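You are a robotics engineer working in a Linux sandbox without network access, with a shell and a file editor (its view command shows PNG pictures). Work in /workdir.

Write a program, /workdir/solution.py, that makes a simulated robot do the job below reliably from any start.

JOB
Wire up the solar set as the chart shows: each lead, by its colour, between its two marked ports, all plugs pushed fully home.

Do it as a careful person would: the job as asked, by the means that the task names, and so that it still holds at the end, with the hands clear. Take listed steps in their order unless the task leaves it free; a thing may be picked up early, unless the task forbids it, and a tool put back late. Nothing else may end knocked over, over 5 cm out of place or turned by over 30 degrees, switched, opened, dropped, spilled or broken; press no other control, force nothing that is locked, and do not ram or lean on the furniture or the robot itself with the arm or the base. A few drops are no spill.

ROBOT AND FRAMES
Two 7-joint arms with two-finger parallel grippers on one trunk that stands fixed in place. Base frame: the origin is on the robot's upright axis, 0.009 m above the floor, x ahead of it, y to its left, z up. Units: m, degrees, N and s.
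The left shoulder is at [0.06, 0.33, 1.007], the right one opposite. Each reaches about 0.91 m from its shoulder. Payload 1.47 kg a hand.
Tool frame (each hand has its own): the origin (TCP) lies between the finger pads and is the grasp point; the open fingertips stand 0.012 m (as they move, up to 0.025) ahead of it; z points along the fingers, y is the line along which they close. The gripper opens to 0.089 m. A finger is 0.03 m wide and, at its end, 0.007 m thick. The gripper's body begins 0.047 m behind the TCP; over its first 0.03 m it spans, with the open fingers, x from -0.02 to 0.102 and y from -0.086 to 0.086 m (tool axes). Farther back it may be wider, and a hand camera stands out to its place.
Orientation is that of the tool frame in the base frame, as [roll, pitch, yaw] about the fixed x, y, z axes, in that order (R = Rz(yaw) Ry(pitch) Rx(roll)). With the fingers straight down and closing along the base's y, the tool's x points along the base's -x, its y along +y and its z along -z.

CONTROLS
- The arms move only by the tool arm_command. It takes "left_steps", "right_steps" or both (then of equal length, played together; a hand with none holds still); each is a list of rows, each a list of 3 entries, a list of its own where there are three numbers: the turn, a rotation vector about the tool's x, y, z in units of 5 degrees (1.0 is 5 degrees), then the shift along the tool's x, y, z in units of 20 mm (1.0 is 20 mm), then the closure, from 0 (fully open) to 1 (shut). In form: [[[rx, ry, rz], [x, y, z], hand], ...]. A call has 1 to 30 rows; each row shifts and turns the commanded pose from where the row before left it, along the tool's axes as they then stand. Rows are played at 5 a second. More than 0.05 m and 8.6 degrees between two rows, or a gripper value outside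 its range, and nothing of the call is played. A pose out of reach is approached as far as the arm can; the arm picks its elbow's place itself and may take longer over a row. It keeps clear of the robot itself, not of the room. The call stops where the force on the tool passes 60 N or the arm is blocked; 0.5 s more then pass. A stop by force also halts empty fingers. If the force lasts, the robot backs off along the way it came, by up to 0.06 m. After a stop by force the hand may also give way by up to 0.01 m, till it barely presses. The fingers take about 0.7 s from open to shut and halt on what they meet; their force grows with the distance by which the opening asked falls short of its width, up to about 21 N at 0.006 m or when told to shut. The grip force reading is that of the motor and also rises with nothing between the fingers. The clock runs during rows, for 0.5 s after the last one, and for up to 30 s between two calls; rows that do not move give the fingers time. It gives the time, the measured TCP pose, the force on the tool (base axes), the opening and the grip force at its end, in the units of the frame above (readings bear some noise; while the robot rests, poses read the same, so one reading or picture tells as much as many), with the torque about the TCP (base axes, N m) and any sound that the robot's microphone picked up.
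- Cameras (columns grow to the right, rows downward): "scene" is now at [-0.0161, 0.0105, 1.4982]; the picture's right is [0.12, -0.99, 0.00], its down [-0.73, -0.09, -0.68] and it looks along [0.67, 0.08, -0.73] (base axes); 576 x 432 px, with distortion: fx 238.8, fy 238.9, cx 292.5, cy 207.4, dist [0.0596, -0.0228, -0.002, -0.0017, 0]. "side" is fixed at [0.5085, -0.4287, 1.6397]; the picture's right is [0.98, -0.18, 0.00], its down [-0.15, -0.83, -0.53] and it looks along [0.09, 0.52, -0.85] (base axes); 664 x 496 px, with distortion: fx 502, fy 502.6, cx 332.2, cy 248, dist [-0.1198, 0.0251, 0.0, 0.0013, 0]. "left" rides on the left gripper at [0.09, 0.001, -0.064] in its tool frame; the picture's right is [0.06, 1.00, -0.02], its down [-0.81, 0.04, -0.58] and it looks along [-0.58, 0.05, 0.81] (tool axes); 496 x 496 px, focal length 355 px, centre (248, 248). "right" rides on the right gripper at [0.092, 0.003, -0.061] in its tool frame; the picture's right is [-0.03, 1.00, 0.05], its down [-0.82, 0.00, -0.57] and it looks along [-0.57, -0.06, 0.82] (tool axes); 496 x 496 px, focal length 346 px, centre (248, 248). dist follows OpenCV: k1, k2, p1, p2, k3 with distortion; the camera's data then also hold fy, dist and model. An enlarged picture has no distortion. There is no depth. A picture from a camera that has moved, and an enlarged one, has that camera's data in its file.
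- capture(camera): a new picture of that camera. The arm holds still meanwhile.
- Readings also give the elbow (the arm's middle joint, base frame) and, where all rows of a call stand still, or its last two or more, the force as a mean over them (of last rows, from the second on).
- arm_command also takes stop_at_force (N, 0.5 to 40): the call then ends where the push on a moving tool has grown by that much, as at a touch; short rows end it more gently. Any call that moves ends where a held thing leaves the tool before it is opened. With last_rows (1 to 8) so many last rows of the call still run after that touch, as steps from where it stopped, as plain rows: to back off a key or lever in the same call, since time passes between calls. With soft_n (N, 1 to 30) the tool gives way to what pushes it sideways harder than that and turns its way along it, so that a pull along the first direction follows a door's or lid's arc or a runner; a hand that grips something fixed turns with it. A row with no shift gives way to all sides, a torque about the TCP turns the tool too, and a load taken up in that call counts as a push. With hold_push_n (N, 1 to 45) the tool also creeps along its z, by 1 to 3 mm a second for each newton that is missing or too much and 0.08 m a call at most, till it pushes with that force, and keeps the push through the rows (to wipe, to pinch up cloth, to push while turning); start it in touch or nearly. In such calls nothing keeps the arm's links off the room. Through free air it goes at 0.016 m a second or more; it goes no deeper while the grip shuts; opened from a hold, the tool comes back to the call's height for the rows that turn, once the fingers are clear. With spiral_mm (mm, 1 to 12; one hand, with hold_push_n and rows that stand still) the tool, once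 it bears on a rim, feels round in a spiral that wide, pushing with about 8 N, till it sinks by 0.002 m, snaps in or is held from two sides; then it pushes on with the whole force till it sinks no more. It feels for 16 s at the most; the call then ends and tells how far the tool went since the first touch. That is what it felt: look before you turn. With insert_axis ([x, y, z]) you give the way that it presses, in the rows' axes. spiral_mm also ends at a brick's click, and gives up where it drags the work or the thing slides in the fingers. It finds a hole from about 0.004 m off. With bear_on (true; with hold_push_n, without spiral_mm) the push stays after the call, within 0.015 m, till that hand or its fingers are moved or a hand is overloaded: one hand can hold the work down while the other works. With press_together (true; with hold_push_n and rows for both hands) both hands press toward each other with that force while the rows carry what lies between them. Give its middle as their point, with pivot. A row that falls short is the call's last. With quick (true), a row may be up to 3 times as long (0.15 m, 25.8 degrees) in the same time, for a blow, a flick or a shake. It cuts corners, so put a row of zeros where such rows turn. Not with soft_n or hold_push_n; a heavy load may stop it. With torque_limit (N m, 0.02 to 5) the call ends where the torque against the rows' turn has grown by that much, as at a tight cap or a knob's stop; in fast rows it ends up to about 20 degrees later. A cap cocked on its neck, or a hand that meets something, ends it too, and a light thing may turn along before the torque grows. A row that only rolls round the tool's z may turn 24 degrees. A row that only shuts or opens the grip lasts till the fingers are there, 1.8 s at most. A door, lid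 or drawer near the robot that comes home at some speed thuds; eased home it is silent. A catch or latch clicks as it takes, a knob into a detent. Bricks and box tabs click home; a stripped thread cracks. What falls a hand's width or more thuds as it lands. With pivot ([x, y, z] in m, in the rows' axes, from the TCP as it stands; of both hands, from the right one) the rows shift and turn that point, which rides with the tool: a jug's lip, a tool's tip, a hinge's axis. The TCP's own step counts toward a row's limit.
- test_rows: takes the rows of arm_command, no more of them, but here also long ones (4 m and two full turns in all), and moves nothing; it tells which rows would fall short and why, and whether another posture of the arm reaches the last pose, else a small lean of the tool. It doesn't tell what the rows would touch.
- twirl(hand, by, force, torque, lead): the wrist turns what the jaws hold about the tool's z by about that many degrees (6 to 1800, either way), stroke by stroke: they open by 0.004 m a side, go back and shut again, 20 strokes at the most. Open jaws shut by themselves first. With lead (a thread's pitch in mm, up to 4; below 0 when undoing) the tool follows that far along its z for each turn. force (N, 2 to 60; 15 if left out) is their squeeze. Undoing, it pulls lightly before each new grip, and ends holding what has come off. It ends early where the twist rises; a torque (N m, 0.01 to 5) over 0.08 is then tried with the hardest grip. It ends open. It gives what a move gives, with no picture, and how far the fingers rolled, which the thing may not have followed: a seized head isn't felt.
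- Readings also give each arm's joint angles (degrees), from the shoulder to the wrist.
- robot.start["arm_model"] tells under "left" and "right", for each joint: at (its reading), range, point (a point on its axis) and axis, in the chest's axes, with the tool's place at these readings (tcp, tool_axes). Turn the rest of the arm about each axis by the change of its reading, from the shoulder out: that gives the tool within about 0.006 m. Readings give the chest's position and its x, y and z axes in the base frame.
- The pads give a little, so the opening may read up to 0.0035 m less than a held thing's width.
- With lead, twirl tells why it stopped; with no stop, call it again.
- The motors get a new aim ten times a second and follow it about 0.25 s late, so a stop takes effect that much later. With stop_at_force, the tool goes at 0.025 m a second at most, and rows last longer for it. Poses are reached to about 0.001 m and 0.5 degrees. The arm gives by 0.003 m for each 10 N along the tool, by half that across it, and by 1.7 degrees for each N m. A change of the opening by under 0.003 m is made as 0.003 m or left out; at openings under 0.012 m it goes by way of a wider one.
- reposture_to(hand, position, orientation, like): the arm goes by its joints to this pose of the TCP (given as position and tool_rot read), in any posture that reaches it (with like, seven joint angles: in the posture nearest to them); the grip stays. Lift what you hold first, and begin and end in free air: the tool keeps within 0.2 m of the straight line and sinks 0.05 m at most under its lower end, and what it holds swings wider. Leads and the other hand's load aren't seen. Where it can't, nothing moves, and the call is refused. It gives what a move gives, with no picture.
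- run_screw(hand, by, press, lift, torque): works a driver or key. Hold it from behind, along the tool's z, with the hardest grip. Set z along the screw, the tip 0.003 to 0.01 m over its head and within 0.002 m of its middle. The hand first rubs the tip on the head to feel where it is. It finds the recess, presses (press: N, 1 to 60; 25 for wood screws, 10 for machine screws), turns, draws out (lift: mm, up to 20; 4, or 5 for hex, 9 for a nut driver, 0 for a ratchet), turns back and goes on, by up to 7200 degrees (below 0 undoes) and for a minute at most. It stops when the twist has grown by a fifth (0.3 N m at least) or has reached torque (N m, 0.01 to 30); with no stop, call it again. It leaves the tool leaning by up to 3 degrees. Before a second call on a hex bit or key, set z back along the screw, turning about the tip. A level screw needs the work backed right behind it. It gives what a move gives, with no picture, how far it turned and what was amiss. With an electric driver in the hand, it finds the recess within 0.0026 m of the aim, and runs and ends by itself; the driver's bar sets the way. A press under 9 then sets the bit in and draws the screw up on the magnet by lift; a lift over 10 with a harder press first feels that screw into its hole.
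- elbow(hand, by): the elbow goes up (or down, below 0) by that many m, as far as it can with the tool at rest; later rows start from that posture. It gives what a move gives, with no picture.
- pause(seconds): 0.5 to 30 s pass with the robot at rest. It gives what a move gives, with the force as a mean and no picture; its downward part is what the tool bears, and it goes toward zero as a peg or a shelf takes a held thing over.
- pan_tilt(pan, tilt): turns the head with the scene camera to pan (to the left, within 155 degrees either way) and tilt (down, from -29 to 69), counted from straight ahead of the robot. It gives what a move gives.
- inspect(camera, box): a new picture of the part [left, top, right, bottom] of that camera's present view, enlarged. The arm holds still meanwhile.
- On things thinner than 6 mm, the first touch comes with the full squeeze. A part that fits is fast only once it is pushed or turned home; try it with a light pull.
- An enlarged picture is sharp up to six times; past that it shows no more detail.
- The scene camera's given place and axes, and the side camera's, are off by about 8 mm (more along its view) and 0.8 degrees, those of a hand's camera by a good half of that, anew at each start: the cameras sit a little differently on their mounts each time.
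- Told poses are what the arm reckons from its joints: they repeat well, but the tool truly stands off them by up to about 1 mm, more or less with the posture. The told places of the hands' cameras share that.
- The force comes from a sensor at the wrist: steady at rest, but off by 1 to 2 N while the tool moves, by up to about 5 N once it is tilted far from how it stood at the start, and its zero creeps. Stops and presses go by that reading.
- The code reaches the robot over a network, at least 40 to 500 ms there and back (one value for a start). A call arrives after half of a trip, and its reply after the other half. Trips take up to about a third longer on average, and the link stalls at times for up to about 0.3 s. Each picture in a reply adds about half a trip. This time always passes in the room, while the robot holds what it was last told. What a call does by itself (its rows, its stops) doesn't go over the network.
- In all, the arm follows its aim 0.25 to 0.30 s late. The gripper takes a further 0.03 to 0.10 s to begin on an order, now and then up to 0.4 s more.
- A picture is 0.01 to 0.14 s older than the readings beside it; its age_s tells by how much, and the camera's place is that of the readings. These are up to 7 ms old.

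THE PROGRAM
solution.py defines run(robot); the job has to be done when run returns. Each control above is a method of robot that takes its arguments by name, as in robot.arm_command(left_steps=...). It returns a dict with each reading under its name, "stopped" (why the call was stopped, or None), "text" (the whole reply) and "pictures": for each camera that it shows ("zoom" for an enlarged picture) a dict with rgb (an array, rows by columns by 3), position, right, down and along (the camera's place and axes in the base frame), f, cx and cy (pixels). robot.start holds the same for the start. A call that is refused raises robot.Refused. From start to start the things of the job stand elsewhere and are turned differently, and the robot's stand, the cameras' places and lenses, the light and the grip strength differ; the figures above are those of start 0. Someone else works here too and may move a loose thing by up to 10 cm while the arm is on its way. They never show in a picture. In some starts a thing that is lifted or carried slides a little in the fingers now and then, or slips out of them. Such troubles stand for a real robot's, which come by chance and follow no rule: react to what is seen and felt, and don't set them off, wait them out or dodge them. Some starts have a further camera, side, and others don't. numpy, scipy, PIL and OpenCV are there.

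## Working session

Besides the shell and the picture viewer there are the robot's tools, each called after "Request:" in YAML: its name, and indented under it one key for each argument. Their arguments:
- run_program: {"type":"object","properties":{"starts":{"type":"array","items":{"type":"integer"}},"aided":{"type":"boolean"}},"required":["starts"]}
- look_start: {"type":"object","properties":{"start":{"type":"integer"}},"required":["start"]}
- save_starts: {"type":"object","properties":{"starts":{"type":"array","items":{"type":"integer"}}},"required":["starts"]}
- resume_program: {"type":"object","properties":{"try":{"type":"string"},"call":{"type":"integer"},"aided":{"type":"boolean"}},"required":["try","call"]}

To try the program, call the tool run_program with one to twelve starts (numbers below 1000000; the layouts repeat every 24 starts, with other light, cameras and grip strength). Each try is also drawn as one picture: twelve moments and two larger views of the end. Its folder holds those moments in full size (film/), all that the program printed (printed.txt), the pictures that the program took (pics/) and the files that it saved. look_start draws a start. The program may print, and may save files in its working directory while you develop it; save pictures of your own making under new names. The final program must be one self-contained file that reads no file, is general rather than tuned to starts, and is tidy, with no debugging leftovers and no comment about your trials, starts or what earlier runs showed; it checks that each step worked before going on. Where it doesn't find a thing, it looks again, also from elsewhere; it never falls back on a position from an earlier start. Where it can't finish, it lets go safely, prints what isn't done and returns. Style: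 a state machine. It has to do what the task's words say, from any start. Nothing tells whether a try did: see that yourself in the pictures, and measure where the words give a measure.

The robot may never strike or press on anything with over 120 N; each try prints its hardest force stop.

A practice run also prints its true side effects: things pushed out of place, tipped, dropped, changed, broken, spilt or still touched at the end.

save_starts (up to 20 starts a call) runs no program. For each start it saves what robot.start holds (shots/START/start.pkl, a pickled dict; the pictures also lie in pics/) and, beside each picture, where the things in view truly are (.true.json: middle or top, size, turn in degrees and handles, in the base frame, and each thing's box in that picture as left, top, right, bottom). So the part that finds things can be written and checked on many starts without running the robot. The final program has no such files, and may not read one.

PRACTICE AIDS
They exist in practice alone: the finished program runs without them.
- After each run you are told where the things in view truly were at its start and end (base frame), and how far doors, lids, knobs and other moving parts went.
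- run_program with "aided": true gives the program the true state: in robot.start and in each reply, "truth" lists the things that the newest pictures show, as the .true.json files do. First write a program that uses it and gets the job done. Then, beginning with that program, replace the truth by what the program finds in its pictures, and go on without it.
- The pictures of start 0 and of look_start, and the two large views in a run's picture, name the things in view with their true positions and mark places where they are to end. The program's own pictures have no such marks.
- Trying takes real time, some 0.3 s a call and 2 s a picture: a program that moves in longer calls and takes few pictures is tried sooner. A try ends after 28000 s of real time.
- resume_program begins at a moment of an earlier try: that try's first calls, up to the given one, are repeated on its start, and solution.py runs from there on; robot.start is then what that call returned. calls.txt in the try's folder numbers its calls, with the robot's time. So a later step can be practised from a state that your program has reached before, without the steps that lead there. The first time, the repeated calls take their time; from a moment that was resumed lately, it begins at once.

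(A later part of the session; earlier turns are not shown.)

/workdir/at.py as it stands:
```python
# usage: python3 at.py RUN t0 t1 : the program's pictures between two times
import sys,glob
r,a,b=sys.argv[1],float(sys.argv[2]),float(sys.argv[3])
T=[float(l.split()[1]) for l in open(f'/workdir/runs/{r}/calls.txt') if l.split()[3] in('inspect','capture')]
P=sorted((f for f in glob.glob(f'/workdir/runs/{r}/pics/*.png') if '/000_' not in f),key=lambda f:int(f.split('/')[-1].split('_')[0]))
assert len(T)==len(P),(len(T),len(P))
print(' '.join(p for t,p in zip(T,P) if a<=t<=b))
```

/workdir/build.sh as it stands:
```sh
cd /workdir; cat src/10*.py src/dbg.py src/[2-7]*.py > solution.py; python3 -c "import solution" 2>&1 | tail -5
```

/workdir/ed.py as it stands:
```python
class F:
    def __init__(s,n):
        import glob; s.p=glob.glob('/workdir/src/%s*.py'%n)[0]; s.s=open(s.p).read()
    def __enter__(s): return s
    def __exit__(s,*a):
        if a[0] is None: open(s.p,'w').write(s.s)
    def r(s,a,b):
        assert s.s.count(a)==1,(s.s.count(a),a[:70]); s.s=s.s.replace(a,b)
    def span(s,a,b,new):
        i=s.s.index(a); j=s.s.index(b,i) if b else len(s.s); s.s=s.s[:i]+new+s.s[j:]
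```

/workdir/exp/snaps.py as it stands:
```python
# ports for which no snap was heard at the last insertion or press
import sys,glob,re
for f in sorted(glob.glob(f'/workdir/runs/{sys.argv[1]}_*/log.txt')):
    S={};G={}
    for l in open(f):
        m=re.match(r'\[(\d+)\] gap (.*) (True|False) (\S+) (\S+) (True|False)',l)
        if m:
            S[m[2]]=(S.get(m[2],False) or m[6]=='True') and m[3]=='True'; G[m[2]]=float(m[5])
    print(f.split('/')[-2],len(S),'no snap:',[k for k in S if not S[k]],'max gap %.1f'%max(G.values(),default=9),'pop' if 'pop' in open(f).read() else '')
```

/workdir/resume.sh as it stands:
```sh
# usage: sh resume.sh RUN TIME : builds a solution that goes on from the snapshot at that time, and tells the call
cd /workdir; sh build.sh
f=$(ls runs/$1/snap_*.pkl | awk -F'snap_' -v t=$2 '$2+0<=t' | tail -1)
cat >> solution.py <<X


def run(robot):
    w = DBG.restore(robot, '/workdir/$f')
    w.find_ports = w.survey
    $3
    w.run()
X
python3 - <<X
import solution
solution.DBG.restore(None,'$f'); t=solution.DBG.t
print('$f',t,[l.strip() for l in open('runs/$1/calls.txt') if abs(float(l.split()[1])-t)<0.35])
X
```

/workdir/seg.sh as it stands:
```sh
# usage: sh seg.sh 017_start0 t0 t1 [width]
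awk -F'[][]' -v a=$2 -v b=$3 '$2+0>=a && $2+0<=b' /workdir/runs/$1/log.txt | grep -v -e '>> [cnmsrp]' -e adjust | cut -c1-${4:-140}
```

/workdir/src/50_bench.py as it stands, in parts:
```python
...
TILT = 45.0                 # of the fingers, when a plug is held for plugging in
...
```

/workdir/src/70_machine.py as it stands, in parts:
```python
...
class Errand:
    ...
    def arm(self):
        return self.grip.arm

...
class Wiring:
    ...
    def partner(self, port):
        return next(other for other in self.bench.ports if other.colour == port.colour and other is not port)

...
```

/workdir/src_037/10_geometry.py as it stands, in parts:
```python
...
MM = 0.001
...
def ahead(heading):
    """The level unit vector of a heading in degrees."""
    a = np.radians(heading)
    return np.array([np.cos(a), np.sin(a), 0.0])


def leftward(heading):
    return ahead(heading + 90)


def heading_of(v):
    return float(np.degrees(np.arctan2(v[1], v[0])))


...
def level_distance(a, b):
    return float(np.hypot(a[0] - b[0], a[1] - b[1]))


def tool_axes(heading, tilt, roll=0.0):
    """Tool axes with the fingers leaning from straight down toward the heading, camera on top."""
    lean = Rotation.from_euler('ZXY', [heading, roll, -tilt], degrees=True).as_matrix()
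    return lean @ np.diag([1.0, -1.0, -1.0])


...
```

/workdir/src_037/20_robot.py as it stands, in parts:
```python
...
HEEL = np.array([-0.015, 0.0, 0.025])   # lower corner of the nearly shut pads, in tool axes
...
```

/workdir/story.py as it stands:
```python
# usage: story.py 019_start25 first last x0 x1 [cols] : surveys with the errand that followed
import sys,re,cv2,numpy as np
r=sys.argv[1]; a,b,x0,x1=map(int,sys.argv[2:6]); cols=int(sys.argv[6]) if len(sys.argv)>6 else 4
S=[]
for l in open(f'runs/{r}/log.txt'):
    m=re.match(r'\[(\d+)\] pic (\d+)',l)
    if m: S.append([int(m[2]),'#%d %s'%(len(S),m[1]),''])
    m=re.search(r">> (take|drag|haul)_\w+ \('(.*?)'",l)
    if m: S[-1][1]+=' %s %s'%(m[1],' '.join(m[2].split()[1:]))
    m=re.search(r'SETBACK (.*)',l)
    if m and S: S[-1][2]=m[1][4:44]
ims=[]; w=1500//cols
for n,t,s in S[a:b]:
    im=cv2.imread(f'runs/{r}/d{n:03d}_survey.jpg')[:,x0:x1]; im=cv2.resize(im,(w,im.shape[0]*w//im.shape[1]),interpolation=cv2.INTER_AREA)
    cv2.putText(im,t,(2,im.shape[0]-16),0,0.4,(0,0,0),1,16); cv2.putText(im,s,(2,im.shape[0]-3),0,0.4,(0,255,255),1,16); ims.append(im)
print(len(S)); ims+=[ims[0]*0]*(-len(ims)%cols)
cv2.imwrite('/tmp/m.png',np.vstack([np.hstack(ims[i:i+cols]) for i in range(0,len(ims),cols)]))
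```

```bash
cd /workdir && sh seg.sh 040_start68 0 830 200
```

```text
[154] pic 1
[154] choose [('black', 'USB', 'l', 'T', 5.7), ('black', 'USB', 'r', 'T', 2.5)]
[175] >> take_plug ('HOUSE BATTERY USB', 'right')
[192] touch -2.6405 0.74 [-1.7 -0.8 -0.4] True
[193] plain
[195] hold 0.45 0.018 2.25 10
[199]   go 54 [0. 0. 0.] 0 True [-2.3 -0.8 -1. ] 0.0296
[200]   w 0.018
[201]   go 45 [0. 0. 0.] 0 True [-3.6 -1.2  3.4] 0.018
[201] pitch
[203] hold 0.6 0.018 2.6943 10
[205] plain
[208] hold 0.75 0.0177 2.9927 10
[210]   go 45 [0.    0.    0.002] 0 True [-1.8 -1.  -1. ] 0.0299
[211]   w 0.018
[212]   go 45 [0. 0. 0.] 0 True [-2.9 -1.8  1.9] 0.018
[213]   go 45 [-0.    -0.    -0.002] 0 True [-3.9 -2.8  4.6] 0.018
[214]   go 45 [-0.    -0.    -0.004] 0 True [-5.2 -3.7  7.1] 0.018
[216]   go 45 [-0.    -0.    -0.006] 0 True [-6.3 -4.5  9.9] 0.018
[217]   go 45 [0. 0. 0.] 0 True [-0.8 -0.5  1.7] 0.018
[217] slide
[219] hold 0.75 0.018 2.1355 10
[221] plain
[223] hold 2.1 0.018 2.2882 10
[226]   go 45 [-0.001   0.0049  0.    ] 0 True [-1.2 -2.9  2.2] 0.0296
[226] deep5
[228] bad width 0.0188
[228] the fingers are not shut on the black plug alone
[230]   go 45 [-0.002   0.0098  0.    ] 0 True [-1.4 -3.1  2.7] 0.0304
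[230] deep10
[233] hold -7.8 0.0177 0.9261 2
[234]   w 0.018
[236]   go 45 [0. 0. 0.] 0 True [-2.1  1.1  1.9] 0.0183
[236] back
[239] hold -5.85 0.0183 3.806 8
[240] plain
[243] hold -3.45 0.0183 3.15 8
[247]   go 45 [ 0.0147  0.003  -0.    ] 0 True [-4.1 -1.2  3. ] 0.0299
[247] side15
[250] hold -5.7 0.0168 -0.8716 -2
[253]   go 45 [ 0.0215  0.0045 -0.    ] 0 True [-4.  -1.6  2.9] 0.0299
[253] side22
[255] hold -6.6 0.0168 -0.873 -2
[255] SETBACK done
[269] pic 3
[269] choose []
[269] >> finish 
[269] END [20, 20, 20, 20, 20, 20, 20, 20, 20, 20] [0, 0, 0, 0, 0, 0, 0, 0, 0, 0] 3.2269
```

```bash
cd /workdir && python3 - <<'E'
from ed import F
with F('70') as f:
    f.r('''        """Grips the plug on the table, anew if need be; gives how much too far it sticks out of the fingers."""
''','''        """Grips the plug on the table, anew if need be; gives how much too far it sticks out of the fingers.

        If it wedges askew, the hand turns to it; where there is no room for that, a finger nudges it round."""
''')
    f.r("""            heading = heading_of(arm.aim_axes[:, 0])
            heel = arm.aim + arm.aim_axes @ HEEL + ahead(heading) * error
            for axes in (tool_axes(heading + errand.skew * errand.askew, TILT), arm.aim_axes):
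                pose = heel - axes @ HEEL, axes
""","""            heading, skew = heading_of(arm.aim_axes[:, 0]), errand.skew * errand.askew
            heel = arm.aim + arm.aim_axes @ HEEL + ahead(heading) * error
            for turn, nudge in ((skew, 0), (0, -1.3 * MM * skew), (0, 0)):
                axes = tool_axes(heading + turn, TILT)
                pose = heel + leftward(heading) * nudge - axes @ HEEL, axes
""")
    f.r("""        if abs(turn) > 30 and errand.plug and errand.port.attempts > 1 and self.partner(errand.port).filled:
""","""        near_plug = any(level_distance(plug.middle, point) < 0.07 for plug in self.loose[colour])
        if abs(turn) > 30 and near_plug and errand.port.attempts > 1 and self.partner(errand.port).filled:
""")
E
sh resume.sh 037_start68 155 "[setattr(p,'attempts',18 if p.label=='USB' else 20) for p in w.bench.ports]"
```

```text
runs/037_start68/snap_0149.pkl 149.6 ['135 149.6 s arm_command']
```

Request:
resume_program:
  try: "037_start68"
  call: 135

```text
start 68: the program ran to its end; ended at 250 s after 83 calls; force stops 0; side effects: none; picture: runs/041_start68/film.png
truly, at the start (base frame, m): yellow lead middle [0.577, 0.388, 0.747]; yellow plug middle [0.589, 0.532, 0.75], turned -3.0 degrees; yellow plug middle [0.566, 0.255, 0.75], turned -168.0 degrees; red lead middle [0.618, 0.423, 0.744]; red plug middle [0.656, 0.556, 0.747], turned -16.0 degrees; red plug middle [0.645, 0.287, 0.747], turned -158.0 degrees; blue lead middle [0.621, 0.06, 0.744]; blue plug middle [0.61, 0.34, 0.747], turned 15.0 degrees; blue plug middle [0.703, -0.206, 0.747], turned -150.0 degrees; green lead middle [0.57, -0.02, 0.744]; green plug middle [0.575, 0.175, 0.747], turned -34.0 degrees; green plug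 middle [0.573, -0.219, 0.747], turned 168.0 degrees; black lead middle [0.681, 0.006, 0.745]; black plug middle [0.634, 0.142, 0.746], turned 52.0 degrees; black plug middle [0.721, -0.137, 0.746], turned -165.0 degrees
truly, at the end (base frame, m): yellow lead middle [0.577, 0.388, 0.747]; yellow plug middle [0.589, 0.532, 0.75], turned -3.0 degrees; yellow plug middle [0.566, 0.255, 0.75], turned -168.0 degrees; red lead middle [0.618, 0.423, 0.744]; red plug middle [0.656, 0.556, 0.747], turned -16.0 degrees; red plug middle [0.645, 0.287, 0.747], turned -158.0 degrees; blue lead middle [0.621, 0.06, 0.744]; blue plug middle [0.61, 0.34, 0.747], turned 15.0 degrees; blue plug middle [0.703, -0.206, 0.747], turned -150.0 degrees; green lead middle [0.57, -0.02, 0.744]; green plug middle [0.575, 0.175, 0.747], turned -33.0 degrees; green plug middle [0.573, -0.219, 0.747], turned 169.0 degrees; black lead middle [0.61, 0.032, 0.759]; black plug middle [0.718, 0.093, 0.78], turned -84.0 degrees; black plug middle [0.598, -0.098, 0.746], turned -166.0 degrees
Not done: the yellow lead is not home in SOLAR PANEL OUT.
Not done: the yellow lead is not home in CHARGE CONTROLLER SOLAR.
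Not done: the red lead is not home in CHARGE CONTROLLER BATTERY.
Not done: the red lead is not home in HOUSE BATTERY CHARGE.
Not done: the blue lead is not home in HOUSE BATTERY FAN.
Not done: the green lead is not home in HOUSE BATTERY LAMP.
Not done: the black lead is not home in WEATHER RADIO POWER.
Not done: the green lead is not home in CAMP LANTERN POWER.
Not done: the blue lead is not home in CABIN FAN POWER.
```

```bash
cd /workdir && sh seg.sh 041_start68 0 830 200; sh resume.sh 037_start75 574 "for p in w.bench.ports: p.attempts = p.attempts if p.colour=='yellow' else 20"
```

```text
[155] pic 1
[155] choose [('black', 'USB', 'l', 'T', 5.8), ('black', 'USB', 'r', 'T', 2.5)]
[174] >> take_plug ('HOUSE BATTERY USB', 'right')
[194] touch -2.6282 0.74 [-1.9 -0.7 -0.2] True
[197] hold 0.6 0.0183 1.9137 10
[203] hold -3.15 0.0168 -0.1873 2
[208] hold -0.0 0.0171 -0.3355 2
[208] width 0.0171 0.0162 0.0266 0.9791 [-2.  -0.6 -0.8] 2.9287 7.0 False
[216] hold -0.3 0.0171 0.1144 2
[216] >> line_up 
[216] aside usb_a -0.2 -0.5 0.1144
[232] push [-18.2  -3.   -2.7] ['heard: snap']
[234] pushed 0.7712 ['heard: snap']
[243] gap HOUSE BATTERY USB True 144.0 1.4747 True
[249] pic 4
[249] choose []
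[249] >> finish 
[249] END [20, 20, 20, 20, 20, 20, 19, 20, 20, 20] [0, 0, 0, 0, 0, 0, 1, 0, 0, 0] 3.2213
runs/037_start75/snap_0569.pkl 569.2 ['436 569.2 s arm_command']
```

Request:
resume_program:
  try: "037_start75"
  call: 436

```text
start 75: the program ran to its end; ended at 830 s after 199 calls; force stops 0; side effects: none; picture: runs/042_start75/film.png
truly, at the start (base frame, m): yellow lead middle [0.66, -0.149, 0.753]; yellow plug middle [0.754, -0.043, 0.756], turned -43.0 degrees; yellow plug middle [0.58, -0.259, 0.756], turned 114.0 degrees; red lead middle [0.676, -0.161, 0.753]; red plug middle [0.769, -0.067, 0.756], turned -61.0 degrees; red plug middle [0.65, -0.296, 0.756], turned 179.0 degrees; blue lead middle [0.452, -0.344, 0.751]; blue plug middle [0.59, -0.159, 0.756], turned -97.0 degrees; blue plug middle [0.287, -0.533, 0.756], turned 111.0 degrees; green lead middle [0.394, -0.524, 0.752]; green plug middle [0.531, -0.382, 0.756], turned -35.0 degrees; green plug middle [0.237, -0.644, 0.756], turned 127.0 degrees; black lead middle [0.403, -0.559, 0.752]; black plug middle [0.524, -0.473, 0.754], turned -61.0 degrees; black plug middle [0.322, -0.678, 0.754], turned 160.0 degrees; red thumb nut middle [0.157, -0.972, 0.759], turned 11.0 degrees
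truly, at the end (base frame, m): yellow lead middle [0.735, -0.107, 0.776]; yellow plug middle [0.831, -0.1, 0.789], turned -127.0 degrees; yellow plug middle [0.745, -0.211, 0.79], turned -128.0 degrees; red lead middle [0.62, -0.245, 0.777]; red plug middle [0.709, -0.259, 0.789], turned -127.0 degrees; red plug middle [0.653, -0.332, 0.789], turned -127.0 degrees; blue lead middle [0.478, -0.353, 0.752]; blue plug middle [0.671, -0.192, 0.756], turned -99.0 degrees; blue plug middle [0.284, -0.537, 0.756], turned 106.0 degrees; green lead middle [0.394, -0.524, 0.752]; green plug middle [0.531, -0.382, 0.756], turned -35.0 degrees; green plug middle [0.237, -0.644, 0.756], turned 127.0 degrees; black lead middle [0.433, -0.473, 0.768]; black plug middle [0.557, -0.455, 0.79], turned -126.0 degrees; black plug middle [0.348, -0.585, 0.755], turned 158.0 degrees
Not done: the blue lead is not home in HOUSE BATTERY FAN.
Not done: the green lead is not home in HOUSE BATTERY LAMP.
Not done: the black lead is not home in WEATHER RADIO POWER.
Not done: the green lead is not home in CAMP LANTERN POWER.
Not done: the blue lead is not home in CABIN FAN POWER.
```

```bash
cd /workdir && sh seg.sh 042_start75 0 1830 | grep -v "choose\|pic"; python3 story.py 042_start75 0 10 0 520 5
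```

```text
[571] >> drag_lead ('CHARGE CONTROLLER SOLAR', 'right')
[582] drag yellow False False [0.2316 0.0777 0.006 ] [0.2616 0.1339 0.006 ] turn 35 skew 0 tilt 20 crowd 0
[592] touch 0.1055 0.7498 [ 0.3 -0.7  0.3] True
[594] drag width 0.0029 [ 0.5 -0.7 -0.3]
[600] >> leave_lead 
[612] >> drag_lead ('CHARGE CONTROLLER SOLAR', 'right')
[623] drag yellow False False [0.2586 0.1229 0.006 ] [0.2586 0.1749 0.006 ] turn 0 skew 0 tilt 20 crowd 0
[636] touch 0.0863 0.7498 [ 0.8 -0.4  0.2] True
[639] drag width 0.0032 [ 0.8 -0.3 -0.1]
[645] >> leave_lead 
[656] >> drag_lead ('CHARGE CONTROLLER SOLAR', 'right')
[666] drag yellow True False [0.2159 0.1862 0.006 ] [0.2159 0.156  0.006 ] turn 35 skew 0 tilt 20 crowd 0
[676] touch 0.1152 0.7498 [ 0.7 -0.4  0.3] True
[678] drag width 0.0133 [ 0.6 -0.8  0.3]
[682] overbend 90
[691] >> leave_lead 
[703] >> take_plug ('CHARGE CONTROLLER SOLAR', 'right')
[724] touch -0.0562 0.7496 [ 0.9 -0.5  0.7] True
[727] hold 0.15 0.0133 -0.2632 0
[727] width 0.0133 0.0139 0.0283 1.0 [ 0.9 -0.3  0. ] 0.9305 0.0 False
[736] hold 0.0 0.0133 0.0368 0
[736] >> line_up 
[736] aside round 0.18 -0.38 0.0368
[756] push [-14.2  11.7   0.8] ['heard: snap']
[757] pushed -0.3413 ['heard: snap']
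[768] gap CHARGE CONTROLLER SOLAR True 139.0 -0.7366 True
[790] gap SOLAR PANEL OUT True 140.0 0.2889 False
[801] gap CHARGE CONTROLLER BATTERY True 141.0 0.1859 False
[811] gap HOUSE BATTERY CHARGE True 140.0 -0.1773 False
[821] gap HOUSE BATTERY USB True 140.0 0.4746 False
[828] >> finish 
[828] END [1, 5, 20, 20, 20, 20, 20, 20, 20, 20] [1, 1, 1, 1, 0, 0, 1, 0, 0, 0] 12.6726
6
```

View /tmp/m.png

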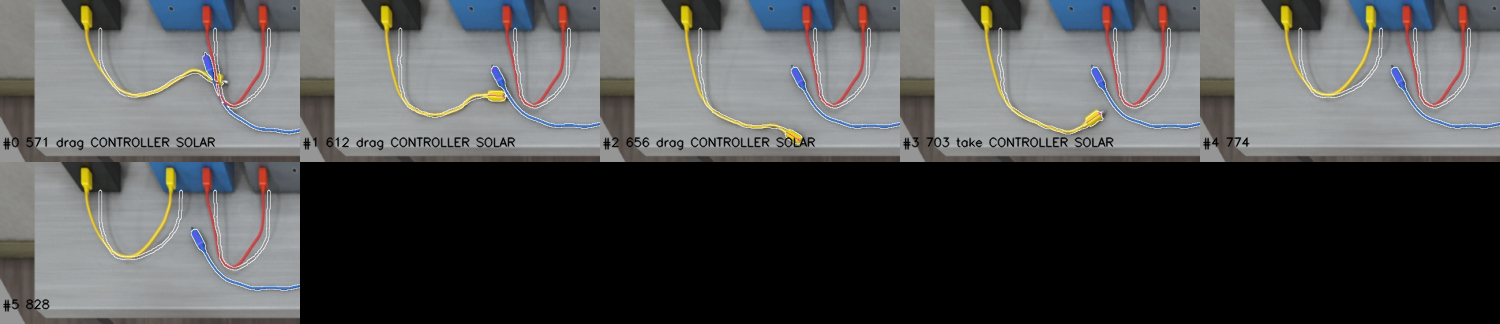

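```bash
cd /workdir && sh build.sh; tail -3 solution.py
```

```text
def run(robot):
    Wiring(robot).run()
```

Request:
run_program:
  starts: [73,74,77,79,80,81,84,87,88,89,90,92]

```text
start 73: the program ran to its end; ended at 1486 s after 1068 calls; force stops 0; side effects: none; picture: runs/043_start73/film.png
truly, at the start (base frame, m): yellow lead middle [0.61, 0.245, 0.751]; yellow plug middle [0.611, 0.387, 0.754], turned -15.0 degrees; yellow plug middle [0.643, 0.104, 0.754], turned -162.0 degrees; red lead middle [0.664, 0.14, 0.751]; red plug middle [0.716, 0.271, 0.754], turned -34.0 degrees; red plug middle [0.652, 0.002, 0.754], turned -163.0 degrees; blue lead middle [0.624, -0.083, 0.75]; blue plug middle [0.556, 0.194, 0.754], turned 14.0 degrees; blue plug middle [0.69, -0.361, 0.754], turned -167.0 degrees; green lead middle [0.612, -0.204, 0.752]; green plug middle [0.642, -0.012, 0.754], turned 11.0 degrees; green plug middle [0.6, -0.396, 0.754], turned -166.0 degrees; black lead middle [0.623, -0.283, 0.751]; black plug middle [0.665, -0.144, 0.753], turned -26.0 degrees; black plug middle [0.644, -0.423, 0.752], turned -160.0 degrees
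truly, at the end (base frame, m): yellow lead middle [0.625, 0.257, 0.777]; yellow plug middle [0.695, 0.322, 0.786], turned -89.0 degrees; yellow plug middle [0.696, 0.181, 0.786], turned -89.0 degrees; red lead middle [0.623, 0.084, 0.776]; red plug middle [0.697, 0.123, 0.786], turned -89.0 degrees; red plug middle [0.7, 0.026, 0.786], turned -89.0 degrees; blue lead middle [0.602, -0.229, 0.763]; blue plug middle [0.701, -0.023, 0.786], turned -88.0 degrees; blue plug middle [0.707, -0.433, 0.786], turned -89.0 degrees; green lead middle [0.619, -0.201, 0.773]; green plug middle [0.702, -0.073, 0.786], turned -88.0 degrees; green plug middle [0.705, -0.323, 0.786], turned -89.0 degrees; black lead middle [0.624, -0.18, 0.772]; black plug middle [0.703, -0.122, 0.786], turned -90.0 degrees; black plug middle [0.7, -0.223, 0.787], turned -88.0 degrees

start 74: the program ran to its end; ended at 1403 s after 1112 calls; force stops 0; side effects: none; picture: runs/043_start74/film.png
truly, at the start (base frame, m): yellow lead middle [0.559, 0.538, 0.737]; yellow plug middle [0.504, 0.668, 0.74], turned 12.0 degrees; yellow plug middle [0.642, 0.426, 0.74], turned -168.0 degrees; red lead middle [0.562, 0.46, 0.739]; red plug middle [0.606, 0.594, 0.74], turned -28.0 degrees; red plug middle [0.58, 0.323, 0.74], turned -146.0 degrees; blue lead middle [0.554, 0.147, 0.736]; blue plug middle [0.497, 0.399, 0.74], turned -28.0 degrees; blue plug middle [0.607, -0.122, 0.74], turned -172.0 degrees; green lead middle [0.637, 0.0, 0.737]; green plug middle [0.632, 0.195, 0.74], turned 16.0 degrees; green plug middle [0.692, -0.179, 0.74], turned -142.0 degrees; black lead middle [0.638, 0.093, 0.74]; black plug middle [0.688, 0.219, 0.738], turned -11.0 degrees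; black plug middle [0.688, -0.012, 0.739], turned -120.0 degrees
truly, at the end (base frame, m): yellow lead middle [0.555, 0.523, 0.759]; yellow plug middle [0.606, 0.615, 0.772], turned -77.0 degrees; yellow plug middle [0.635, 0.478, 0.773], turned -78.0 degrees; red lead middle [0.587, 0.354, 0.763]; red plug middle [0.648, 0.42, 0.774], turned 177.0 degrees; red plug middle [0.67, 0.328, 0.773], turned -77.0 degrees; blue lead middle [0.625, 0.055, 0.749]; blue plug middle [0.681, 0.278, 0.773], turned -77.0 degrees; blue plug middle [0.77, -0.122, 0.773], turned -78.0 degrees; green lead middle [0.639, 0.09, 0.753]; green plug middle [0.692, 0.229, 0.773], turned -76.0 degrees; green plug middle [0.746, -0.014, 0.773], turned -78.0 degrees; black lead middle [0.636, 0.112, 0.761]; black plug middle [0.703, 0.18, 0.772], turned -77.0 degrees; black plug middle [0.722, 0.082, 0.772], turned -76.0 degrees

start 77: the program ran to its end; ended at 1170 s after 872 calls; force stops 0; side effects: none; picture: runs/043_start77/film.png
truly, at the start (base frame, m): yellow lead middle [0.745, -0.103, 0.737]; yellow plug middle [0.852, -0.006, 0.738], turned -49.0 degrees; yellow plug middle [0.643, -0.206, 0.738], turned 137.0 degrees; red lead middle [0.702, -0.159, 0.738]; red plug middle [0.765, -0.03, 0.738], turned -21.0 degrees; red plug middle [0.641, -0.286, 0.738], turned 143.0 degrees; blue lead middle [0.602, -0.326, 0.735]; blue plug middle [0.677, -0.072, 0.738], turned -35.0 degrees; blue plug middle [0.492, -0.571, 0.738], turned 132.0 degrees; green lead middle [0.404, -0.485, 0.735]; green plug middle [0.553, -0.367, 0.738], turned -61.0 degrees; green plug middle [0.34, -0.66, 0.738], turned 179.0 degrees; black lead middle [0.405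, -0.564, 0.735]; black plug middle [0.486, -0.456, 0.736], turned -51.0 degrees; black plug middle [0.437, -0.682, 0.737], turned -138.0 degrees
truly, at the end (base frame, m): yellow lead middle [0.733, -0.121, 0.762]; yellow plug middle [0.836, -0.093, 0.769], turned -123.0 degrees; yellow plug middle [0.754, -0.208, 0.77], turned -126.0 degrees; red lead middle [0.636, -0.25, 0.758]; red plug middle [0.722, -0.254, 0.77], turned -125.0 degrees; red plug middle [0.667, -0.337, 0.77], turned -125.0 degrees; blue lead middle [0.458, -0.477, 0.748]; blue plug middle [0.639, -0.377, 0.769], turned -124.0 degrees; blue plug middle [0.404, -0.711, 0.769], turned -126.0 degrees; green lead middle [0.468, -0.483, 0.75]; green plug middle [0.611, -0.417, 0.769], turned -124.0 degrees; green plug middle [0.466, -0.621, 0.77], turned -125.0 degrees; black lead middle [0.482, -0.455, 0.761]; black plug middle [0.584, -0.456, 0.769], turned -125.0 degrees; black plug middle [0.516, -0.534, 0.774], turned -123.0 degrees

start 79: the program ran to its end; ended at 1284 s after 1077 calls; force stops 0; side effects: none; picture: runs/043_start79/film.png
truly, at the start (base frame, m): yellow lead middle [0.676, 0.2, 0.749]; yellow plug middle [0.685, 0.335, 0.751], turned -31.0 degrees; yellow plug middle [0.662, 0.072, 0.751], turned 132.0 degrees; red lead middle [0.645, 0.322, 0.748]; red plug middle [0.638, 0.467, 0.751], turned 3.0 degrees; red plug middle [0.652, 0.177, 0.751], turned -177.0 degrees; blue lead middle [0.561, 0.034, 0.748]; blue plug middle [0.613, 0.313, 0.751], turned -16.0 degrees; blue plug middle [0.523, -0.248, 0.751], turned 178.0 degrees; green lead middle [0.613, -0.129, 0.748]; green plug middle [0.636, 0.047, 0.751], turned -60.0 degrees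; green plug middle [0.59, -0.325, 0.751], turned 166.0 degrees; black lead middle [0.628, -0.242, 0.75]; black plug middle [0.681, -0.105, 0.75], turned -34.0 degrees; black plug middle [0.626, -0.386, 0.75], turned -171.0 degrees
truly, at the end (base frame, m): yellow lead middle [0.671, 0.365, 0.797]; yellow plug middle [0.691, 0.411, 0.784], turned 91.0 degrees; yellow plug middle [0.69, 0.271, 0.784], turned -90.0 degrees; red lead middle [0.656, 0.209, 0.786]; red plug middle [0.691, 0.214, 0.784], turned -92.0 degrees; red plug middle [0.694, 0.116, 0.784], turned -91.0 degrees; blue lead middle [0.593, -0.135, 0.76]; blue plug middle [0.694, 0.066, 0.784], turned -90.0 degrees; blue plug middle [0.697, -0.343, 0.784], turned -90.0 degrees; green lead middle [0.613, -0.117, 0.764]; green plug middle [0.695, 0.017, 0.784], turned -89.0 degrees; green plug middle [0.696, -0.233, 0.784], turned -90.0 degrees; black lead middle [0.616, -0.089, 0.774]; black plug middle [0.695, -0.033, 0.784], turned -90.0 degrees; black plug middle [0.694, -0.134, 0.782], turned -89.0 degrees

start 80: the program ran to its end; ended at 1560 s after 910 calls; force stops 0; side effects: none; picture: runs/043_start80/film.png
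truly, at the start (base frame, m): yellow lead middle [0.575, -0.257, 0.74]; yellow plug middle [0.592, -0.119, 0.743], turned -2.0 degrees; yellow plug middle [0.498, -0.339, 0.743], turned 106.0 degrees; red lead middle [0.602, -0.31, 0.74]; red plug middle [0.712, -0.214, 0.743], turned -45.0 degrees; red plug middle [0.484, -0.396, 0.743], turned 125.0 degrees; blue lead middle [0.385, -0.405, 0.739]; blue plug middle [0.566, -0.184, 0.743], turned -39.0 degrees; blue plug middle [0.191, -0.615, 0.743], turned 138.0 degrees; green lead middle [0.304, -0.583, 0.74]; green plug middle [0.437, -0.438, 0.743], turned -33.0 degrees; green plug middle [0.139, -0.695, 0.743], turned 117.0 degrees; black lead middle [0.372, -0.596, 0.739]; black plug middle [0.466, -0.484, 0.741], turned -34.0 degrees; black plug middle [0.269, -0.7, 0.741], turned 143.0 degrees
truly, at the end (base frame, m): yellow lead middle [0.666, -0.183, 0.767]; yellow plug middle [0.762, -0.181, 0.776], turned -130.0 degrees; yellow plug middle [0.671, -0.288, 0.776], turned -130.0 degrees; red lead middle [0.547, -0.315, 0.766]; red plug middle [0.634, -0.333, 0.776], turned -130.0 degrees; red plug middle [0.573, -0.406, 0.775], turned -130.0 degrees; blue lead middle [0.331, -0.536, 0.752]; blue plug middle [0.541, -0.445, 0.776], turned -130.0 degrees; blue plug middle [0.276, -0.759, 0.776], turned -130.0 degrees; green lead middle [0.362, -0.527, 0.757]; green plug middle [0.508, -0.484, 0.776], turned -130.0 degrees; green plug middle [0.347, -0.674, 0.776], turned -130.0 degrees; black lead middle [0.377, -0.514, 0.769]; black plug middle [0.476, -0.522, 0.775], turned -130.0 degrees; black plug middle [0.408, -0.595, 0.778], turned -128.0 degrees

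start 81: the program ran to its end; ended at 1937 s after 1492 calls; force stops 0; side effects: none; picture: runs/043_start81/film.png
truly, at the start (base frame, m): yellow lead middle [0.707, 0.274, 0.74]; yellow plug middle [0.704, 0.412, 0.742], turned 26.0 degrees; yellow plug middle [0.682, 0.133, 0.742], turned 177.0 degrees; red lead middle [0.616, 0.285, 0.74]; red plug middle [0.666, 0.42, 0.742], turned -22.0 degrees; red plug middle [0.59, 0.144, 0.742], turned 179.0 degrees; blue lead middle [0.56, 0.054, 0.739]; blue plug middle [0.542, 0.325, 0.742], turned -20.0 degrees; blue plug middle [0.563, -0.222, 0.742], turned 174.0 degrees; green lead middle [0.613, -0.205, 0.739]; green plug middle [0.647, -0.009, 0.742], turned -14.0 degrees; green plug middle [0.626, -0.401, 0.742], turned -165.0 degrees; black lead middle [0.691, -0.083, 0.739]; black plug middle [0.653, 0.06, 0.741], turned 22.0 degrees; black plug middle [0.689, -0.23, 0.741], turned 166.0 degrees
truly, at the end (base frame, m): yellow lead middle [0.64, 0.365, 0.764]; yellow plug middle [0.712, 0.432, 0.774], turned -89.0 degrees; yellow plug middle [0.71, 0.291, 0.774], turned -90.0 degrees; red lead middle [0.638, 0.197, 0.766]; red plug middle [0.71, 0.235, 0.774], turned -90.0 degrees; red plug middle [0.713, 0.136, 0.774], turned -91.0 degrees; blue lead middle [0.611, -0.118, 0.751]; blue plug middle [0.713, 0.087, 0.774], turned -90.0 degrees; blue plug middle [0.713, -0.322, 0.774], turned -90.0 degrees; green lead middle [0.63, -0.089, 0.755]; green plug middle [0.713, 0.038, 0.774], turned -90.0 degrees; green plug middle [0.713, -0.212, 0.774], turned -90.0 degrees; black lead middle [0.631, -0.066, 0.768]; black plug middle [0.713, -0.01, 0.774], turned -90.0 degrees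; black plug middle [0.707, -0.112, 0.776], turned -90.0 degrees

start 84: the program ran to its end; ended at 1630 s after 1416 calls; force stops 0; side effects: none; picture: runs/043_start84/film.png
truly, at the start (base frame, m): yellow lead middle [0.623, 0.076, 0.743]; yellow plug middle [0.645, 0.215, 0.745], turned 2.0 degrees; yellow plug middle [0.613, -0.068, 0.745], turned 179.0 degrees; red lead middle [0.662, 0.075, 0.743]; red plug middle [0.71, 0.212, 0.745], turned -16.0 degrees; red plug middle [0.627, -0.067, 0.745], turned 172.0 degrees; blue lead middle [0.597, -0.109, 0.742]; blue plug middle [0.566, 0.175, 0.745], turned 4.0 degrees; blue plug middle [0.613, -0.395, 0.745], turned -177.0 degrees; green lead middle [0.587, -0.359, 0.742]; green plug middle [0.599, -0.16, 0.745], turned -6.0 degrees; green plug middle [0.527, -0.545, 0.745], turned 141.0 degrees; black lead middle [0.632, -0.399, 0.742]; black plug middle [0.655, -0.251, 0.744], turned -9.0 degrees; black plug middle [0.609, -0.548, 0.744], turned 171.0 degrees
truly, at the end (base frame, m): yellow lead middle [0.658, 0.148, 0.769]; yellow plug middle [0.738, 0.201, 0.779], turned -98.0 degrees; yellow plug middle [0.717, 0.062, 0.779], turned -98.0 degrees; red lead middle [0.625, -0.025, 0.769]; red plug middle [0.708, 0.003, 0.779], turned -98.0 degrees; red plug middle [0.694, -0.089, 0.779], turned -99.0 degrees; blue lead middle [0.556, -0.327, 0.755]; blue plug middle [0.688, -0.14, 0.779], turned -98.0 degrees; blue plug middle [0.627, -0.546, 0.779], turned -98.0 degrees; green lead middle [0.578, -0.303, 0.76]; green plug middle [0.68, -0.191, 0.779], turned -98.0 degrees; green plug middle [0.643, -0.437, 0.779], turned -99.0 degrees; black lead middle [0.638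, -0.274, 0.759]; black plug middle [0.672, -0.241, 0.778], turned -100.0 degrees; black plug middle [0.653, -0.337, 0.778], turned -100.0 degrees

start 87: the program ran to its end; ended at 1140 s after 962 calls; force stops 0; side effects: none; picture: runs/043_start87/film.png
truly, at the start (base frame, m): yellow lead middle [0.464, 0.474, 0.736]; yellow plug middle [0.509, 0.581, 0.738], turned -32.0 degrees; yellow plug middle [0.502, 0.349, 0.738], turned -155.0 degrees; red lead middle [0.593, 0.497, 0.738]; red plug middle [0.513, 0.612, 0.738], turned 43.0 degrees; red plug middle [0.634, 0.365, 0.738], turned -172.0 degrees; blue lead middle [0.6, 0.264, 0.735]; blue plug middle [0.609, 0.549, 0.738], turned -4.0 degrees; blue plug middle [0.57, -0.013, 0.738], turned 144.0 degrees; green lead middle [0.611, 0.045, 0.736]; green plug middle [0.595, 0.243, 0.738], turned 12.0 degrees; green plug middle [0.617, -0.155, 0.738], turned -179.0 degrees; black lead middle [0.697, 0.029, 0.735]; black plug middle [0.638, 0.157, 0.737], turned 30.0 degrees; black plug middle [0.674, -0.106, 0.737], turned 143.0 degrees
truly, at the end (base frame, m): yellow lead middle [0.55, 0.519, 0.76]; yellow plug middle [0.605, 0.594, 0.77], turned -78.0 degrees; yellow plug middle [0.631, 0.454, 0.77], turned -77.0 degrees; red lead middle [0.611, 0.306, 0.768]; red plug middle [0.643, 0.4, 0.77], turned -76.0 degrees; red plug middle [0.665, 0.302, 0.77], turned -75.0 degrees; blue lead middle [0.622, 0.038, 0.747]; blue plug middle [0.675, 0.256, 0.77], turned -78.0 degrees; blue plug middle [0.755, -0.145, 0.77], turned -80.0 degrees; green lead middle [0.628, 0.067, 0.751]; green plug middle [0.685, 0.208, 0.77], turned -78.0 degrees; green plug middle [0.734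, -0.038, 0.769], turned -78.0 degrees; black lead middle [0.625, 0.089, 0.761]; black plug middle [0.694, 0.162, 0.77], turned -79.0 degrees; black plug middle [0.708, 0.059, 0.772], turned -78.0 degrees

start 88: the program ran to its end; ended at 1550 s after 1320 calls; force stops 0; side effects: none; picture: runs/043_start88/film.png
truly, at the start (base frame, m): yellow lead middle [0.684, 0.126, 0.741]; yellow plug middle [0.699, 0.27, 0.744], turned -6.0 degrees; yellow plug middle [0.669, -0.019, 0.744], turned 174.0 degrees; red lead middle [0.584, 0.079, 0.743]; red plug middle [0.655, 0.19, 0.744], turned -48.0 degrees; red plug middle [0.577, -0.059, 0.744], turned -171.0 degrees; blue lead middle [0.615, -0.01, 0.741]; blue plug middle [0.556, 0.262, 0.744], turned 28.0 degrees; blue plug middle [0.593, -0.285, 0.744], turned 161.0 degrees; green lead middle [0.529, -0.308, 0.741]; green plug middle [0.575, -0.113, 0.744], turned -13.0 degrees; green plug middle [0.483, -0.503, 0.744], turned 167.0 degrees; black lead middle [0.638, -0.257, 0.741]; black plug middle [0.658, -0.109, 0.742], turned -14.0 degrees; black plug middle [0.618, -0.398, 0.743], turned 143.0 degrees
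truly, at the end (base frame, m): yellow lead middle [0.636, 0.22, 0.764]; yellow plug middle [0.713, 0.273, 0.777], turned -96.0 degrees; yellow plug middle [0.698, 0.133, 0.777], turned -95.0 degrees; red lead middle [0.61, 0.041, 0.775]; red plug middle [0.692, 0.076, 0.777], turned -97.0 degrees; red plug middle [0.683, -0.018, 0.777], turned -98.0 degrees; blue lead middle [0.557, -0.26, 0.753]; blue plug middle [0.679, -0.07, 0.777], turned -96.0 degrees; blue plug middle [0.637, -0.478, 0.777], turned -96.0 degrees; green lead middle [0.585, -0.26, 0.759]; green plug middle [0.673, -0.121, 0.777], turned -93.0 degrees; green plug middle [0.647, -0.369, 0.776], turned -93.0 degrees; black lead middle [0.583, -0.225, 0.767]; black plug middle [0.668, -0.171, 0.777], turned -95.0 degrees; black plug middle [0.652, -0.269, 0.78], turned -94.0 degrees

start 89: the program ran to its end; ended at 1146 s after 920 calls; force stops 0; side effects: none; picture: runs/043_start89/film.png
truly, at the start (base frame, m): yellow lead middle [0.566, 0.348, 0.744]; yellow plug middle [0.622, 0.481, 0.747], turned -29.0 degrees; yellow plug middle [0.559, 0.207, 0.747], turned -166.0 degrees; red lead middle [0.621, 0.3, 0.744]; red plug middle [0.677, 0.434, 0.747], turned -27.0 degrees; red plug middle [0.581, 0.161, 0.747], turned 166.0 degrees; blue lead middle [0.665, -0.05, 0.744]; blue plug middle [0.656, 0.228, 0.747], turned 4.0 degrees; blue plug middle [0.574, -0.286, 0.747], turned 121.0 degrees; green lead middle [0.641, -0.168, 0.743]; green plug middle [0.566, 0.009, 0.747], turned 36.0 degrees; green plug middle [0.681, -0.362, 0.747], turned -168.0 degrees; black lead middle [0.65, -0.088, 0.745]; black plug middle [0.711, 0.046, 0.745], turned -16.0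 degrees; black plug middle [0.584, -0.215, 0.746], turned -178.0 degrees
truly, at the end (base frame, m): yellow lead middle [0.653, 0.38, 0.771]; yellow plug middle [0.73, 0.445, 0.78], turned -93.0 degrees; yellow plug middle [0.722, 0.304, 0.779], turned -93.0 degrees; red lead middle [0.639, 0.208, 0.77]; red plug middle [0.719, 0.246, 0.78], turned -93.0 degrees; red plug middle [0.714, 0.151, 0.779], turned -93.0 degrees; blue lead middle [0.606, -0.093, 0.758]; blue plug middle [0.712, 0.101, 0.779], turned -93.0 degrees; blue plug middle [0.689, -0.309, 0.78], turned -93.0 degrees; green lead middle [0.617, -0.075, 0.76]; green plug middle [0.709, 0.049, 0.779], turned -91.0 degrees; green plug middle [0.695, -0.199, 0.779], turned -95.0 degrees; black lead middle [0.62, -0.042, 0.772]; black plug middle [0.706, 0.0, 0.78], turned -94.0 degrees; black plug middle [0.694, -0.099, 0.784], turned -92.0 degrees

start 90: the program ran to its end; ended at 1260 s after 1061 calls; force stops 0; side effects: none; picture: runs/043_start90/film.png
truly, at the start (base frame, m): yellow lead middle [0.606, -0.201, 0.751]; yellow plug middle [0.714, -0.105, 0.753], turned -47.0 degrees; yellow plug middle [0.488, -0.285, 0.753], turned 119.0 degrees; red lead middle [0.63, -0.255, 0.751]; red plug middle [0.744, -0.198, 0.753], turned -29.0 degrees; red plug middle [0.502, -0.31, 0.753], turned 123.0 degrees; blue lead middle [0.462, -0.492, 0.75]; blue plug middle [0.659, -0.285, 0.753], turned -44.0 degrees; blue plug middle [0.263, -0.697, 0.753], turned 136.0 degrees; green lead middle [0.288, -0.488, 0.75]; green plug middle [0.413, -0.334, 0.753], turned -49.0 degrees; green plug middle [0.14, -0.621, 0.753], turned 120.0 degrees; black lead middle [0.399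, -0.52, 0.75]; black plug middle [0.497, -0.409, 0.752], turned -33.0 degrees; black plug middle [0.286, -0.616, 0.752], turned 130.0 degrees
truly, at the end (base frame, m): yellow lead middle [0.653, -0.207, 0.779]; yellow plug middle [0.754, -0.208, 0.786], turned -133.0 degrees; yellow plug middle [0.656, -0.309, 0.786], turned -133.0 degrees; red lead middle [0.537, -0.327, 0.774]; red plug middle [0.617, -0.352, 0.786], turned -133.0 degrees; red plug middle [0.552, -0.422, 0.786], turned -135.0 degrees; blue lead middle [0.307, -0.544, 0.763]; blue plug middle [0.518, -0.459, 0.787], turned -133.0 degrees; blue plug middle [0.236, -0.757, 0.786], turned -133.0 degrees; green lead middle [0.333, -0.532, 0.77]; green plug middle [0.483, -0.495, 0.786], turned -133.0 degrees; green plug middle [0.311, -0.677, 0.786], turned -133.0 degrees; black lead middle [0.354, -0.519, 0.77]; black plug middle [0.449, -0.532, 0.786], turned -133.0 degrees; black plug middle [0.379, -0.604, 0.785], turned -133.0 degrees

start 92: the program ran to its end; ended at 1800 s after 1461 calls; force stops 0; side effects: none; picture: runs/043_start92/film.png
truly, at the start (base frame, m): yellow lead middle [0.576, 0.387, 0.747]; yellow plug middle [0.588, 0.531, 0.749], turned -4.0 degrees; yellow plug middle [0.566, 0.254, 0.75], turned -168.0 degrees; red lead middle [0.617, 0.422, 0.744]; red plug middle [0.662, 0.552, 0.747], turned -19.0 degrees; red plug middle [0.644, 0.287, 0.747], turned -154.0 degrees; blue lead middle [0.623, 0.053, 0.744]; blue plug middle [0.603, 0.322, 0.747], turned 36.0 degrees; blue plug middle [0.704, -0.207, 0.747], turned -148.0 degrees; green lead middle [0.57, -0.019, 0.744]; green plug middle [0.576, 0.174, 0.747], turned -37.0 degrees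; green plug middle [0.573, -0.218, 0.747], turned 167.0 degrees; black lead middle [0.679, 0.007, 0.745]; black plug middle [0.629, 0.142, 0.746], turned 51.0 degrees; black plug middle [0.721, -0.136, 0.746], turned -166.0 degrees
truly, at the end (base frame, m): yellow lead middle [0.641, 0.437, 0.77]; yellow plug middle [0.683, 0.539, 0.781], turned -82.0 degrees; yellow plug middle [0.693, 0.4, 0.78], turned -84.0 degrees; red lead middle [0.646, 0.311, 0.762]; red plug middle [0.698, 0.341, 0.78], turned -87.0 degrees; red plug middle [0.706, 0.248, 0.78], turned -85.0 degrees; blue lead middle [0.623, -0.01, 0.756]; blue plug middle [0.71, 0.197, 0.781], turned -86.0 degrees; blue plug middle [0.742, -0.213, 0.781], turned -86.0 degrees; green lead middle [0.638, 0.008, 0.767]; green plug middle [0.714, 0.145, 0.781], turned -85.0 degrees; green plug middle [0.734, -0.103, 0.78], turned -86.0 degrees; black lead middle [0.642, 0.044, 0.771]; black plug middle [0.718, 0.094, 0.781], turned -85.0 degrees; black plug middle [0.722, -0.004, 0.783], turned -85.0 degrees
```

```bash
cd /workdir; cp -r src src_043; python3 exp/snaps.py 043; python3 tale.py 043; python3 exp/tries.py 043 | cut -c1-200 | grep -v "^0\.\|^[A-Z]"; grep MSG runs/043_*/log.txt | cut -c10-230 | head -20
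```

```text
043_start73 10 no snap: [] max gap 2.0 
043_start74 10 no snap: [] max gap 0.3 
043_start77 10 no snap: [] max gap 1.1 
043_start79 10 no snap: [] max gap 0.7 
043_start80 10 no snap: [] max gap 0.6 
043_start81 10 no snap: [] max gap 0.2 
043_start84 10 no snap: [] max gap 0.5 
043_start87 10 no snap: [] max gap 0.4 
043_start88 10 no snap: [] max gap 0.5 
043_start89 10 no snap: [] max gap 0.6 
043_start90 10 no snap: [] max gap 0.3 
043_start92 10 no snap: [] max gap 0.5 
73: 0dfan2.blu 1dbat.red 2Tcha 3Tbat 4Tout 5Tsol!room 6Trad 7Tusb!room 8Tsol!room 9dsol.yel 10Tusb!room 11Tsol!room 12dsol.yel 13Tusb!room 14Tsol!room 15dusb.bla 16Tusb!room 17dusb.P 18Tusb 19Tlan 20Tlam 21Tfan2 22Tfan 23Tsol!room 24dsol.yel 25Tsol!width 26Tsol
74: 0dusb.bla 1dbat.red 2dsol.yel 3Tout 4Tsol 5Tcha 6Trad 7Tusb 8Tlam 9Tlan 10dfan.blu 11Tfan2 rim5!into 12Tfan 13Tfan2 rim2 14Tbat!room 15dbat.red 16dbat.red 17dbat.red 18Tbat {m} rim PRESS
77: 0dsol.P 1drad.bla 2Tusb 3Trad 4Tlam 5Tlan 6dfan2.blu 7dfan2.blu 8dfan2.blu!along 9Tfan 10Tfan2 11Tbat 12Tcha 13Tout 14dsol.yel 15Tsol
79: 0dsol.P 1dout.yel 2Trad 3dout.yel 4Tusb 5dout.yel 6Tlam 7Tlan 8Tfan2 9Tfan!room 10Tsol 11Tfan 12Tcha 13Tbat 14dout.yel {heard: thud} 15dout.yel 16dout.P 17Tout!width 18Tout rim!sit 19Tout
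80: 0dusb.P 1dbat.red 2Tcha 3Tout 4Tusb 5Tbat!room 6Trad!room 7drad.P 8Trad 9Tlam 10Tlan!room 11Tbat!room 12dlan.P 13Tlan 14Tfan2 15Tfan 16Tbat!room 17Tsol 18Tbat!width 19Tbat
81: 0dsol.yel 1drad.P 2dout.yel 3Tusb!down 4Tbat 5Tcha!room 6Tout 7Tsol!down 8Tsol!down 9Tcha!room 10dsol.P 11Tsol 12Tcha!room 13Tusb 14Tcha!room 15dcha.red 16Tcha 17Trad!room 18drad.P^ 19Trad rim5!into 20Trad 21Tlan rim5!into 22Tlam 23Tlan rim3!into 24Tlan rim5!into 25dfan.blu 26Tlan 27Tfan2 28Tfan
84: 0dusb.bla 1drad.bla 2Trad 3dusb.bla!along 4dusb.bla 5dusb.bla 6dusb.bla 7Tusb 9Tcha!room 11dcha.red 13Tcha 15Tbat 17Tout 19Tsol!room 21dsol.yel 23Tsol!the fingers cannot get at the plug in WE 25Tlan PRESS PRESS 27Tlam!room 28dlam.P^ 29Tlam 30Tfan 31Tfan2
87: 0dusb.P 1dfan.blu 2dfan2.blu 3dsol.yel 4dsol.yel 5Tcha 6Tout 7Tbat 8Tsol 9Tusb!room 10dusb.P^!missed 11Trad 12Tusb 13Tlan 14Tlam!room 15dlam.P^ 16Tlam 17Tfan2 18Tfan
88: 0drad.bla 1dout.yel 2Tbat rim2 3Tcha 4Tout!room 5dout.P 6Tout 7Tsol!room 8Trad 9Tusb!room 10dusb.P 11Tusb 12Tlam 13Tlan 14Tsol!room 15dsol!lost 16dsol.blu 17dfan2.P!along 18dfan2.P!along 19dsol!lost 20dsol!lost 21dsol.P!along 22Tsol rim PRESS PRESS PRESS!home 23Tsol 24Tfan2!down 25Tfan 26Tfan2!room 27dfan2.P 28Tfan2
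89: 0dlan.gre 1drad.bla 2Tsol 3Tout 4Trad 5Tusb!room 6dusb.bla 7Tusb 8Tlam 9Tlan 10Tfan2 11Tfan 12Tcha 13Tbat!room 14dbat.red 15Tbat
90: 0dusb.bla 1dfan2.blu 2dbat.red 3dfan.blu!way 4dfan.blu 5Trad 6Tusb!room 7dusb.P^ 8Tusb!room 9Tbat 10Tcha 11Tout 12Tsol 13Tusb!room 14dusb.P^ 15Tusb!room 16Tlam 17Tusb!room 18Tlan 19Tusb!room 20dusb.blu 21Tusb 22Tfan2 23Tfan!room 24dfan.blu 25Tfan
92: 0drad.bla 1dlan.gre 2Trad 3Tsol rim PRESS PRESS 4Tout 5dbat.red!down 6dbat.red 7Tusb!room 8Tcha!room 9dcha.P 10Tusb!room 11Tcha 12dfan.P 13Tbat!along 14Tbat rim3 PRESS PRESS 15Tusb!room 16dusb.blu 17Tusb!room 18dusb!gone 19Tlam 20Tusb!room 21dusb.blu 22Tusb!room 23Tlan 24Tusb!room 25dusb!gone 26dusb.blu 27Tusb 28Tfan2 29dfan.blu!along 30dfan.blu 31Tfan!width 32Tfan!sit 33Tfan {m}
127 115
74 IN FAN POWER r 0.75 4 [0.26, -2.62, 0.0005] 10.4 10.3 9.6 10.7 10.5 [12.0, -1.0, 3.6]
74 IN FAN POWER r 0.75 4 [-0.12, -3.38, -0.6371] 10.6 10.6 * [18.0, -0.6, 1.6]
74 LLER BATTERY l 0.61 -4 [0.12, 1.04, -0.0742] 0.8 [5.0, -0.6, 1.4]
79 AR PANEL OUT l 0.65 7 [0.34, -1.42, -2.96] 8.9 [11.0, -1.2, 0.3]
81  RADIO POWER r 0.70 18 [-0.04, -8.86, 1.5804] 10.2 10.1 10.0 10.2 10.1 [10.0, -1.2, -0.2]
81 ANTERN POWER r 0.67 10 [0.24, -1.48, 0.1854] 10.4 10.0 10.1 10.3 9.8 [11.0, 0.1, -0.8]
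81 ANTERN POWER r 0.67 10 [0.14, -1.66, 1.0134] 10.2 10.1 10.0 [19.0, -0.4, -0.2]
81 ANTERN POWER r 0.67 10 [0.16, -2.16, -0.2637] 11.1 10.8 10.9 11.1 11.3 [12.0, -0.5, -0.3]
88 LLER BATTERY l 0.69 -16 [-0.04, -0.1, 0.4498] 7.9 9.0 * [19.0, 0.6, 4.0]
88 ROLLER SOLAR l 0.68 -11 [0.1, 0.12, -0.075] 3.3 [45.0, -3.1, 3.5]
92 ROLLER SOLAR l 0.65 2 [-0.16, -0.16, -0.9004] 3.0 [46.0, -1.9, 2.7]
92 LLER BATTERY l 0.65 -3 [-0.96, 1.74, -0.4095] 7.3 7.2 2.5 [20.0, -0.9, 0.2]
start74/log.txt:[1231] MSG left ['stopped in row 2 (left hand): the arm was blocked; the commanded pose is now the measured one'] [0.6291 0.4166 0.7954] [-4.5 -1.6  1.4] 0.0115
start79/log.txt:[929] MSG left ['heard: thud'] [0.5794 0.2437 0.9956] [-0.7 -0.1 -0.8] 0.0169
start92/log.txt:[1756] MSG left ['left hand out of reach, approached as far as the arm can: row 11 (row 11: the arm is stretched; short by 0.016 m and 0.0 degrees)'] [ 0.5998 -0.0826  0.9617] [-1.1 -0.3 -0.1] 0.0889
```

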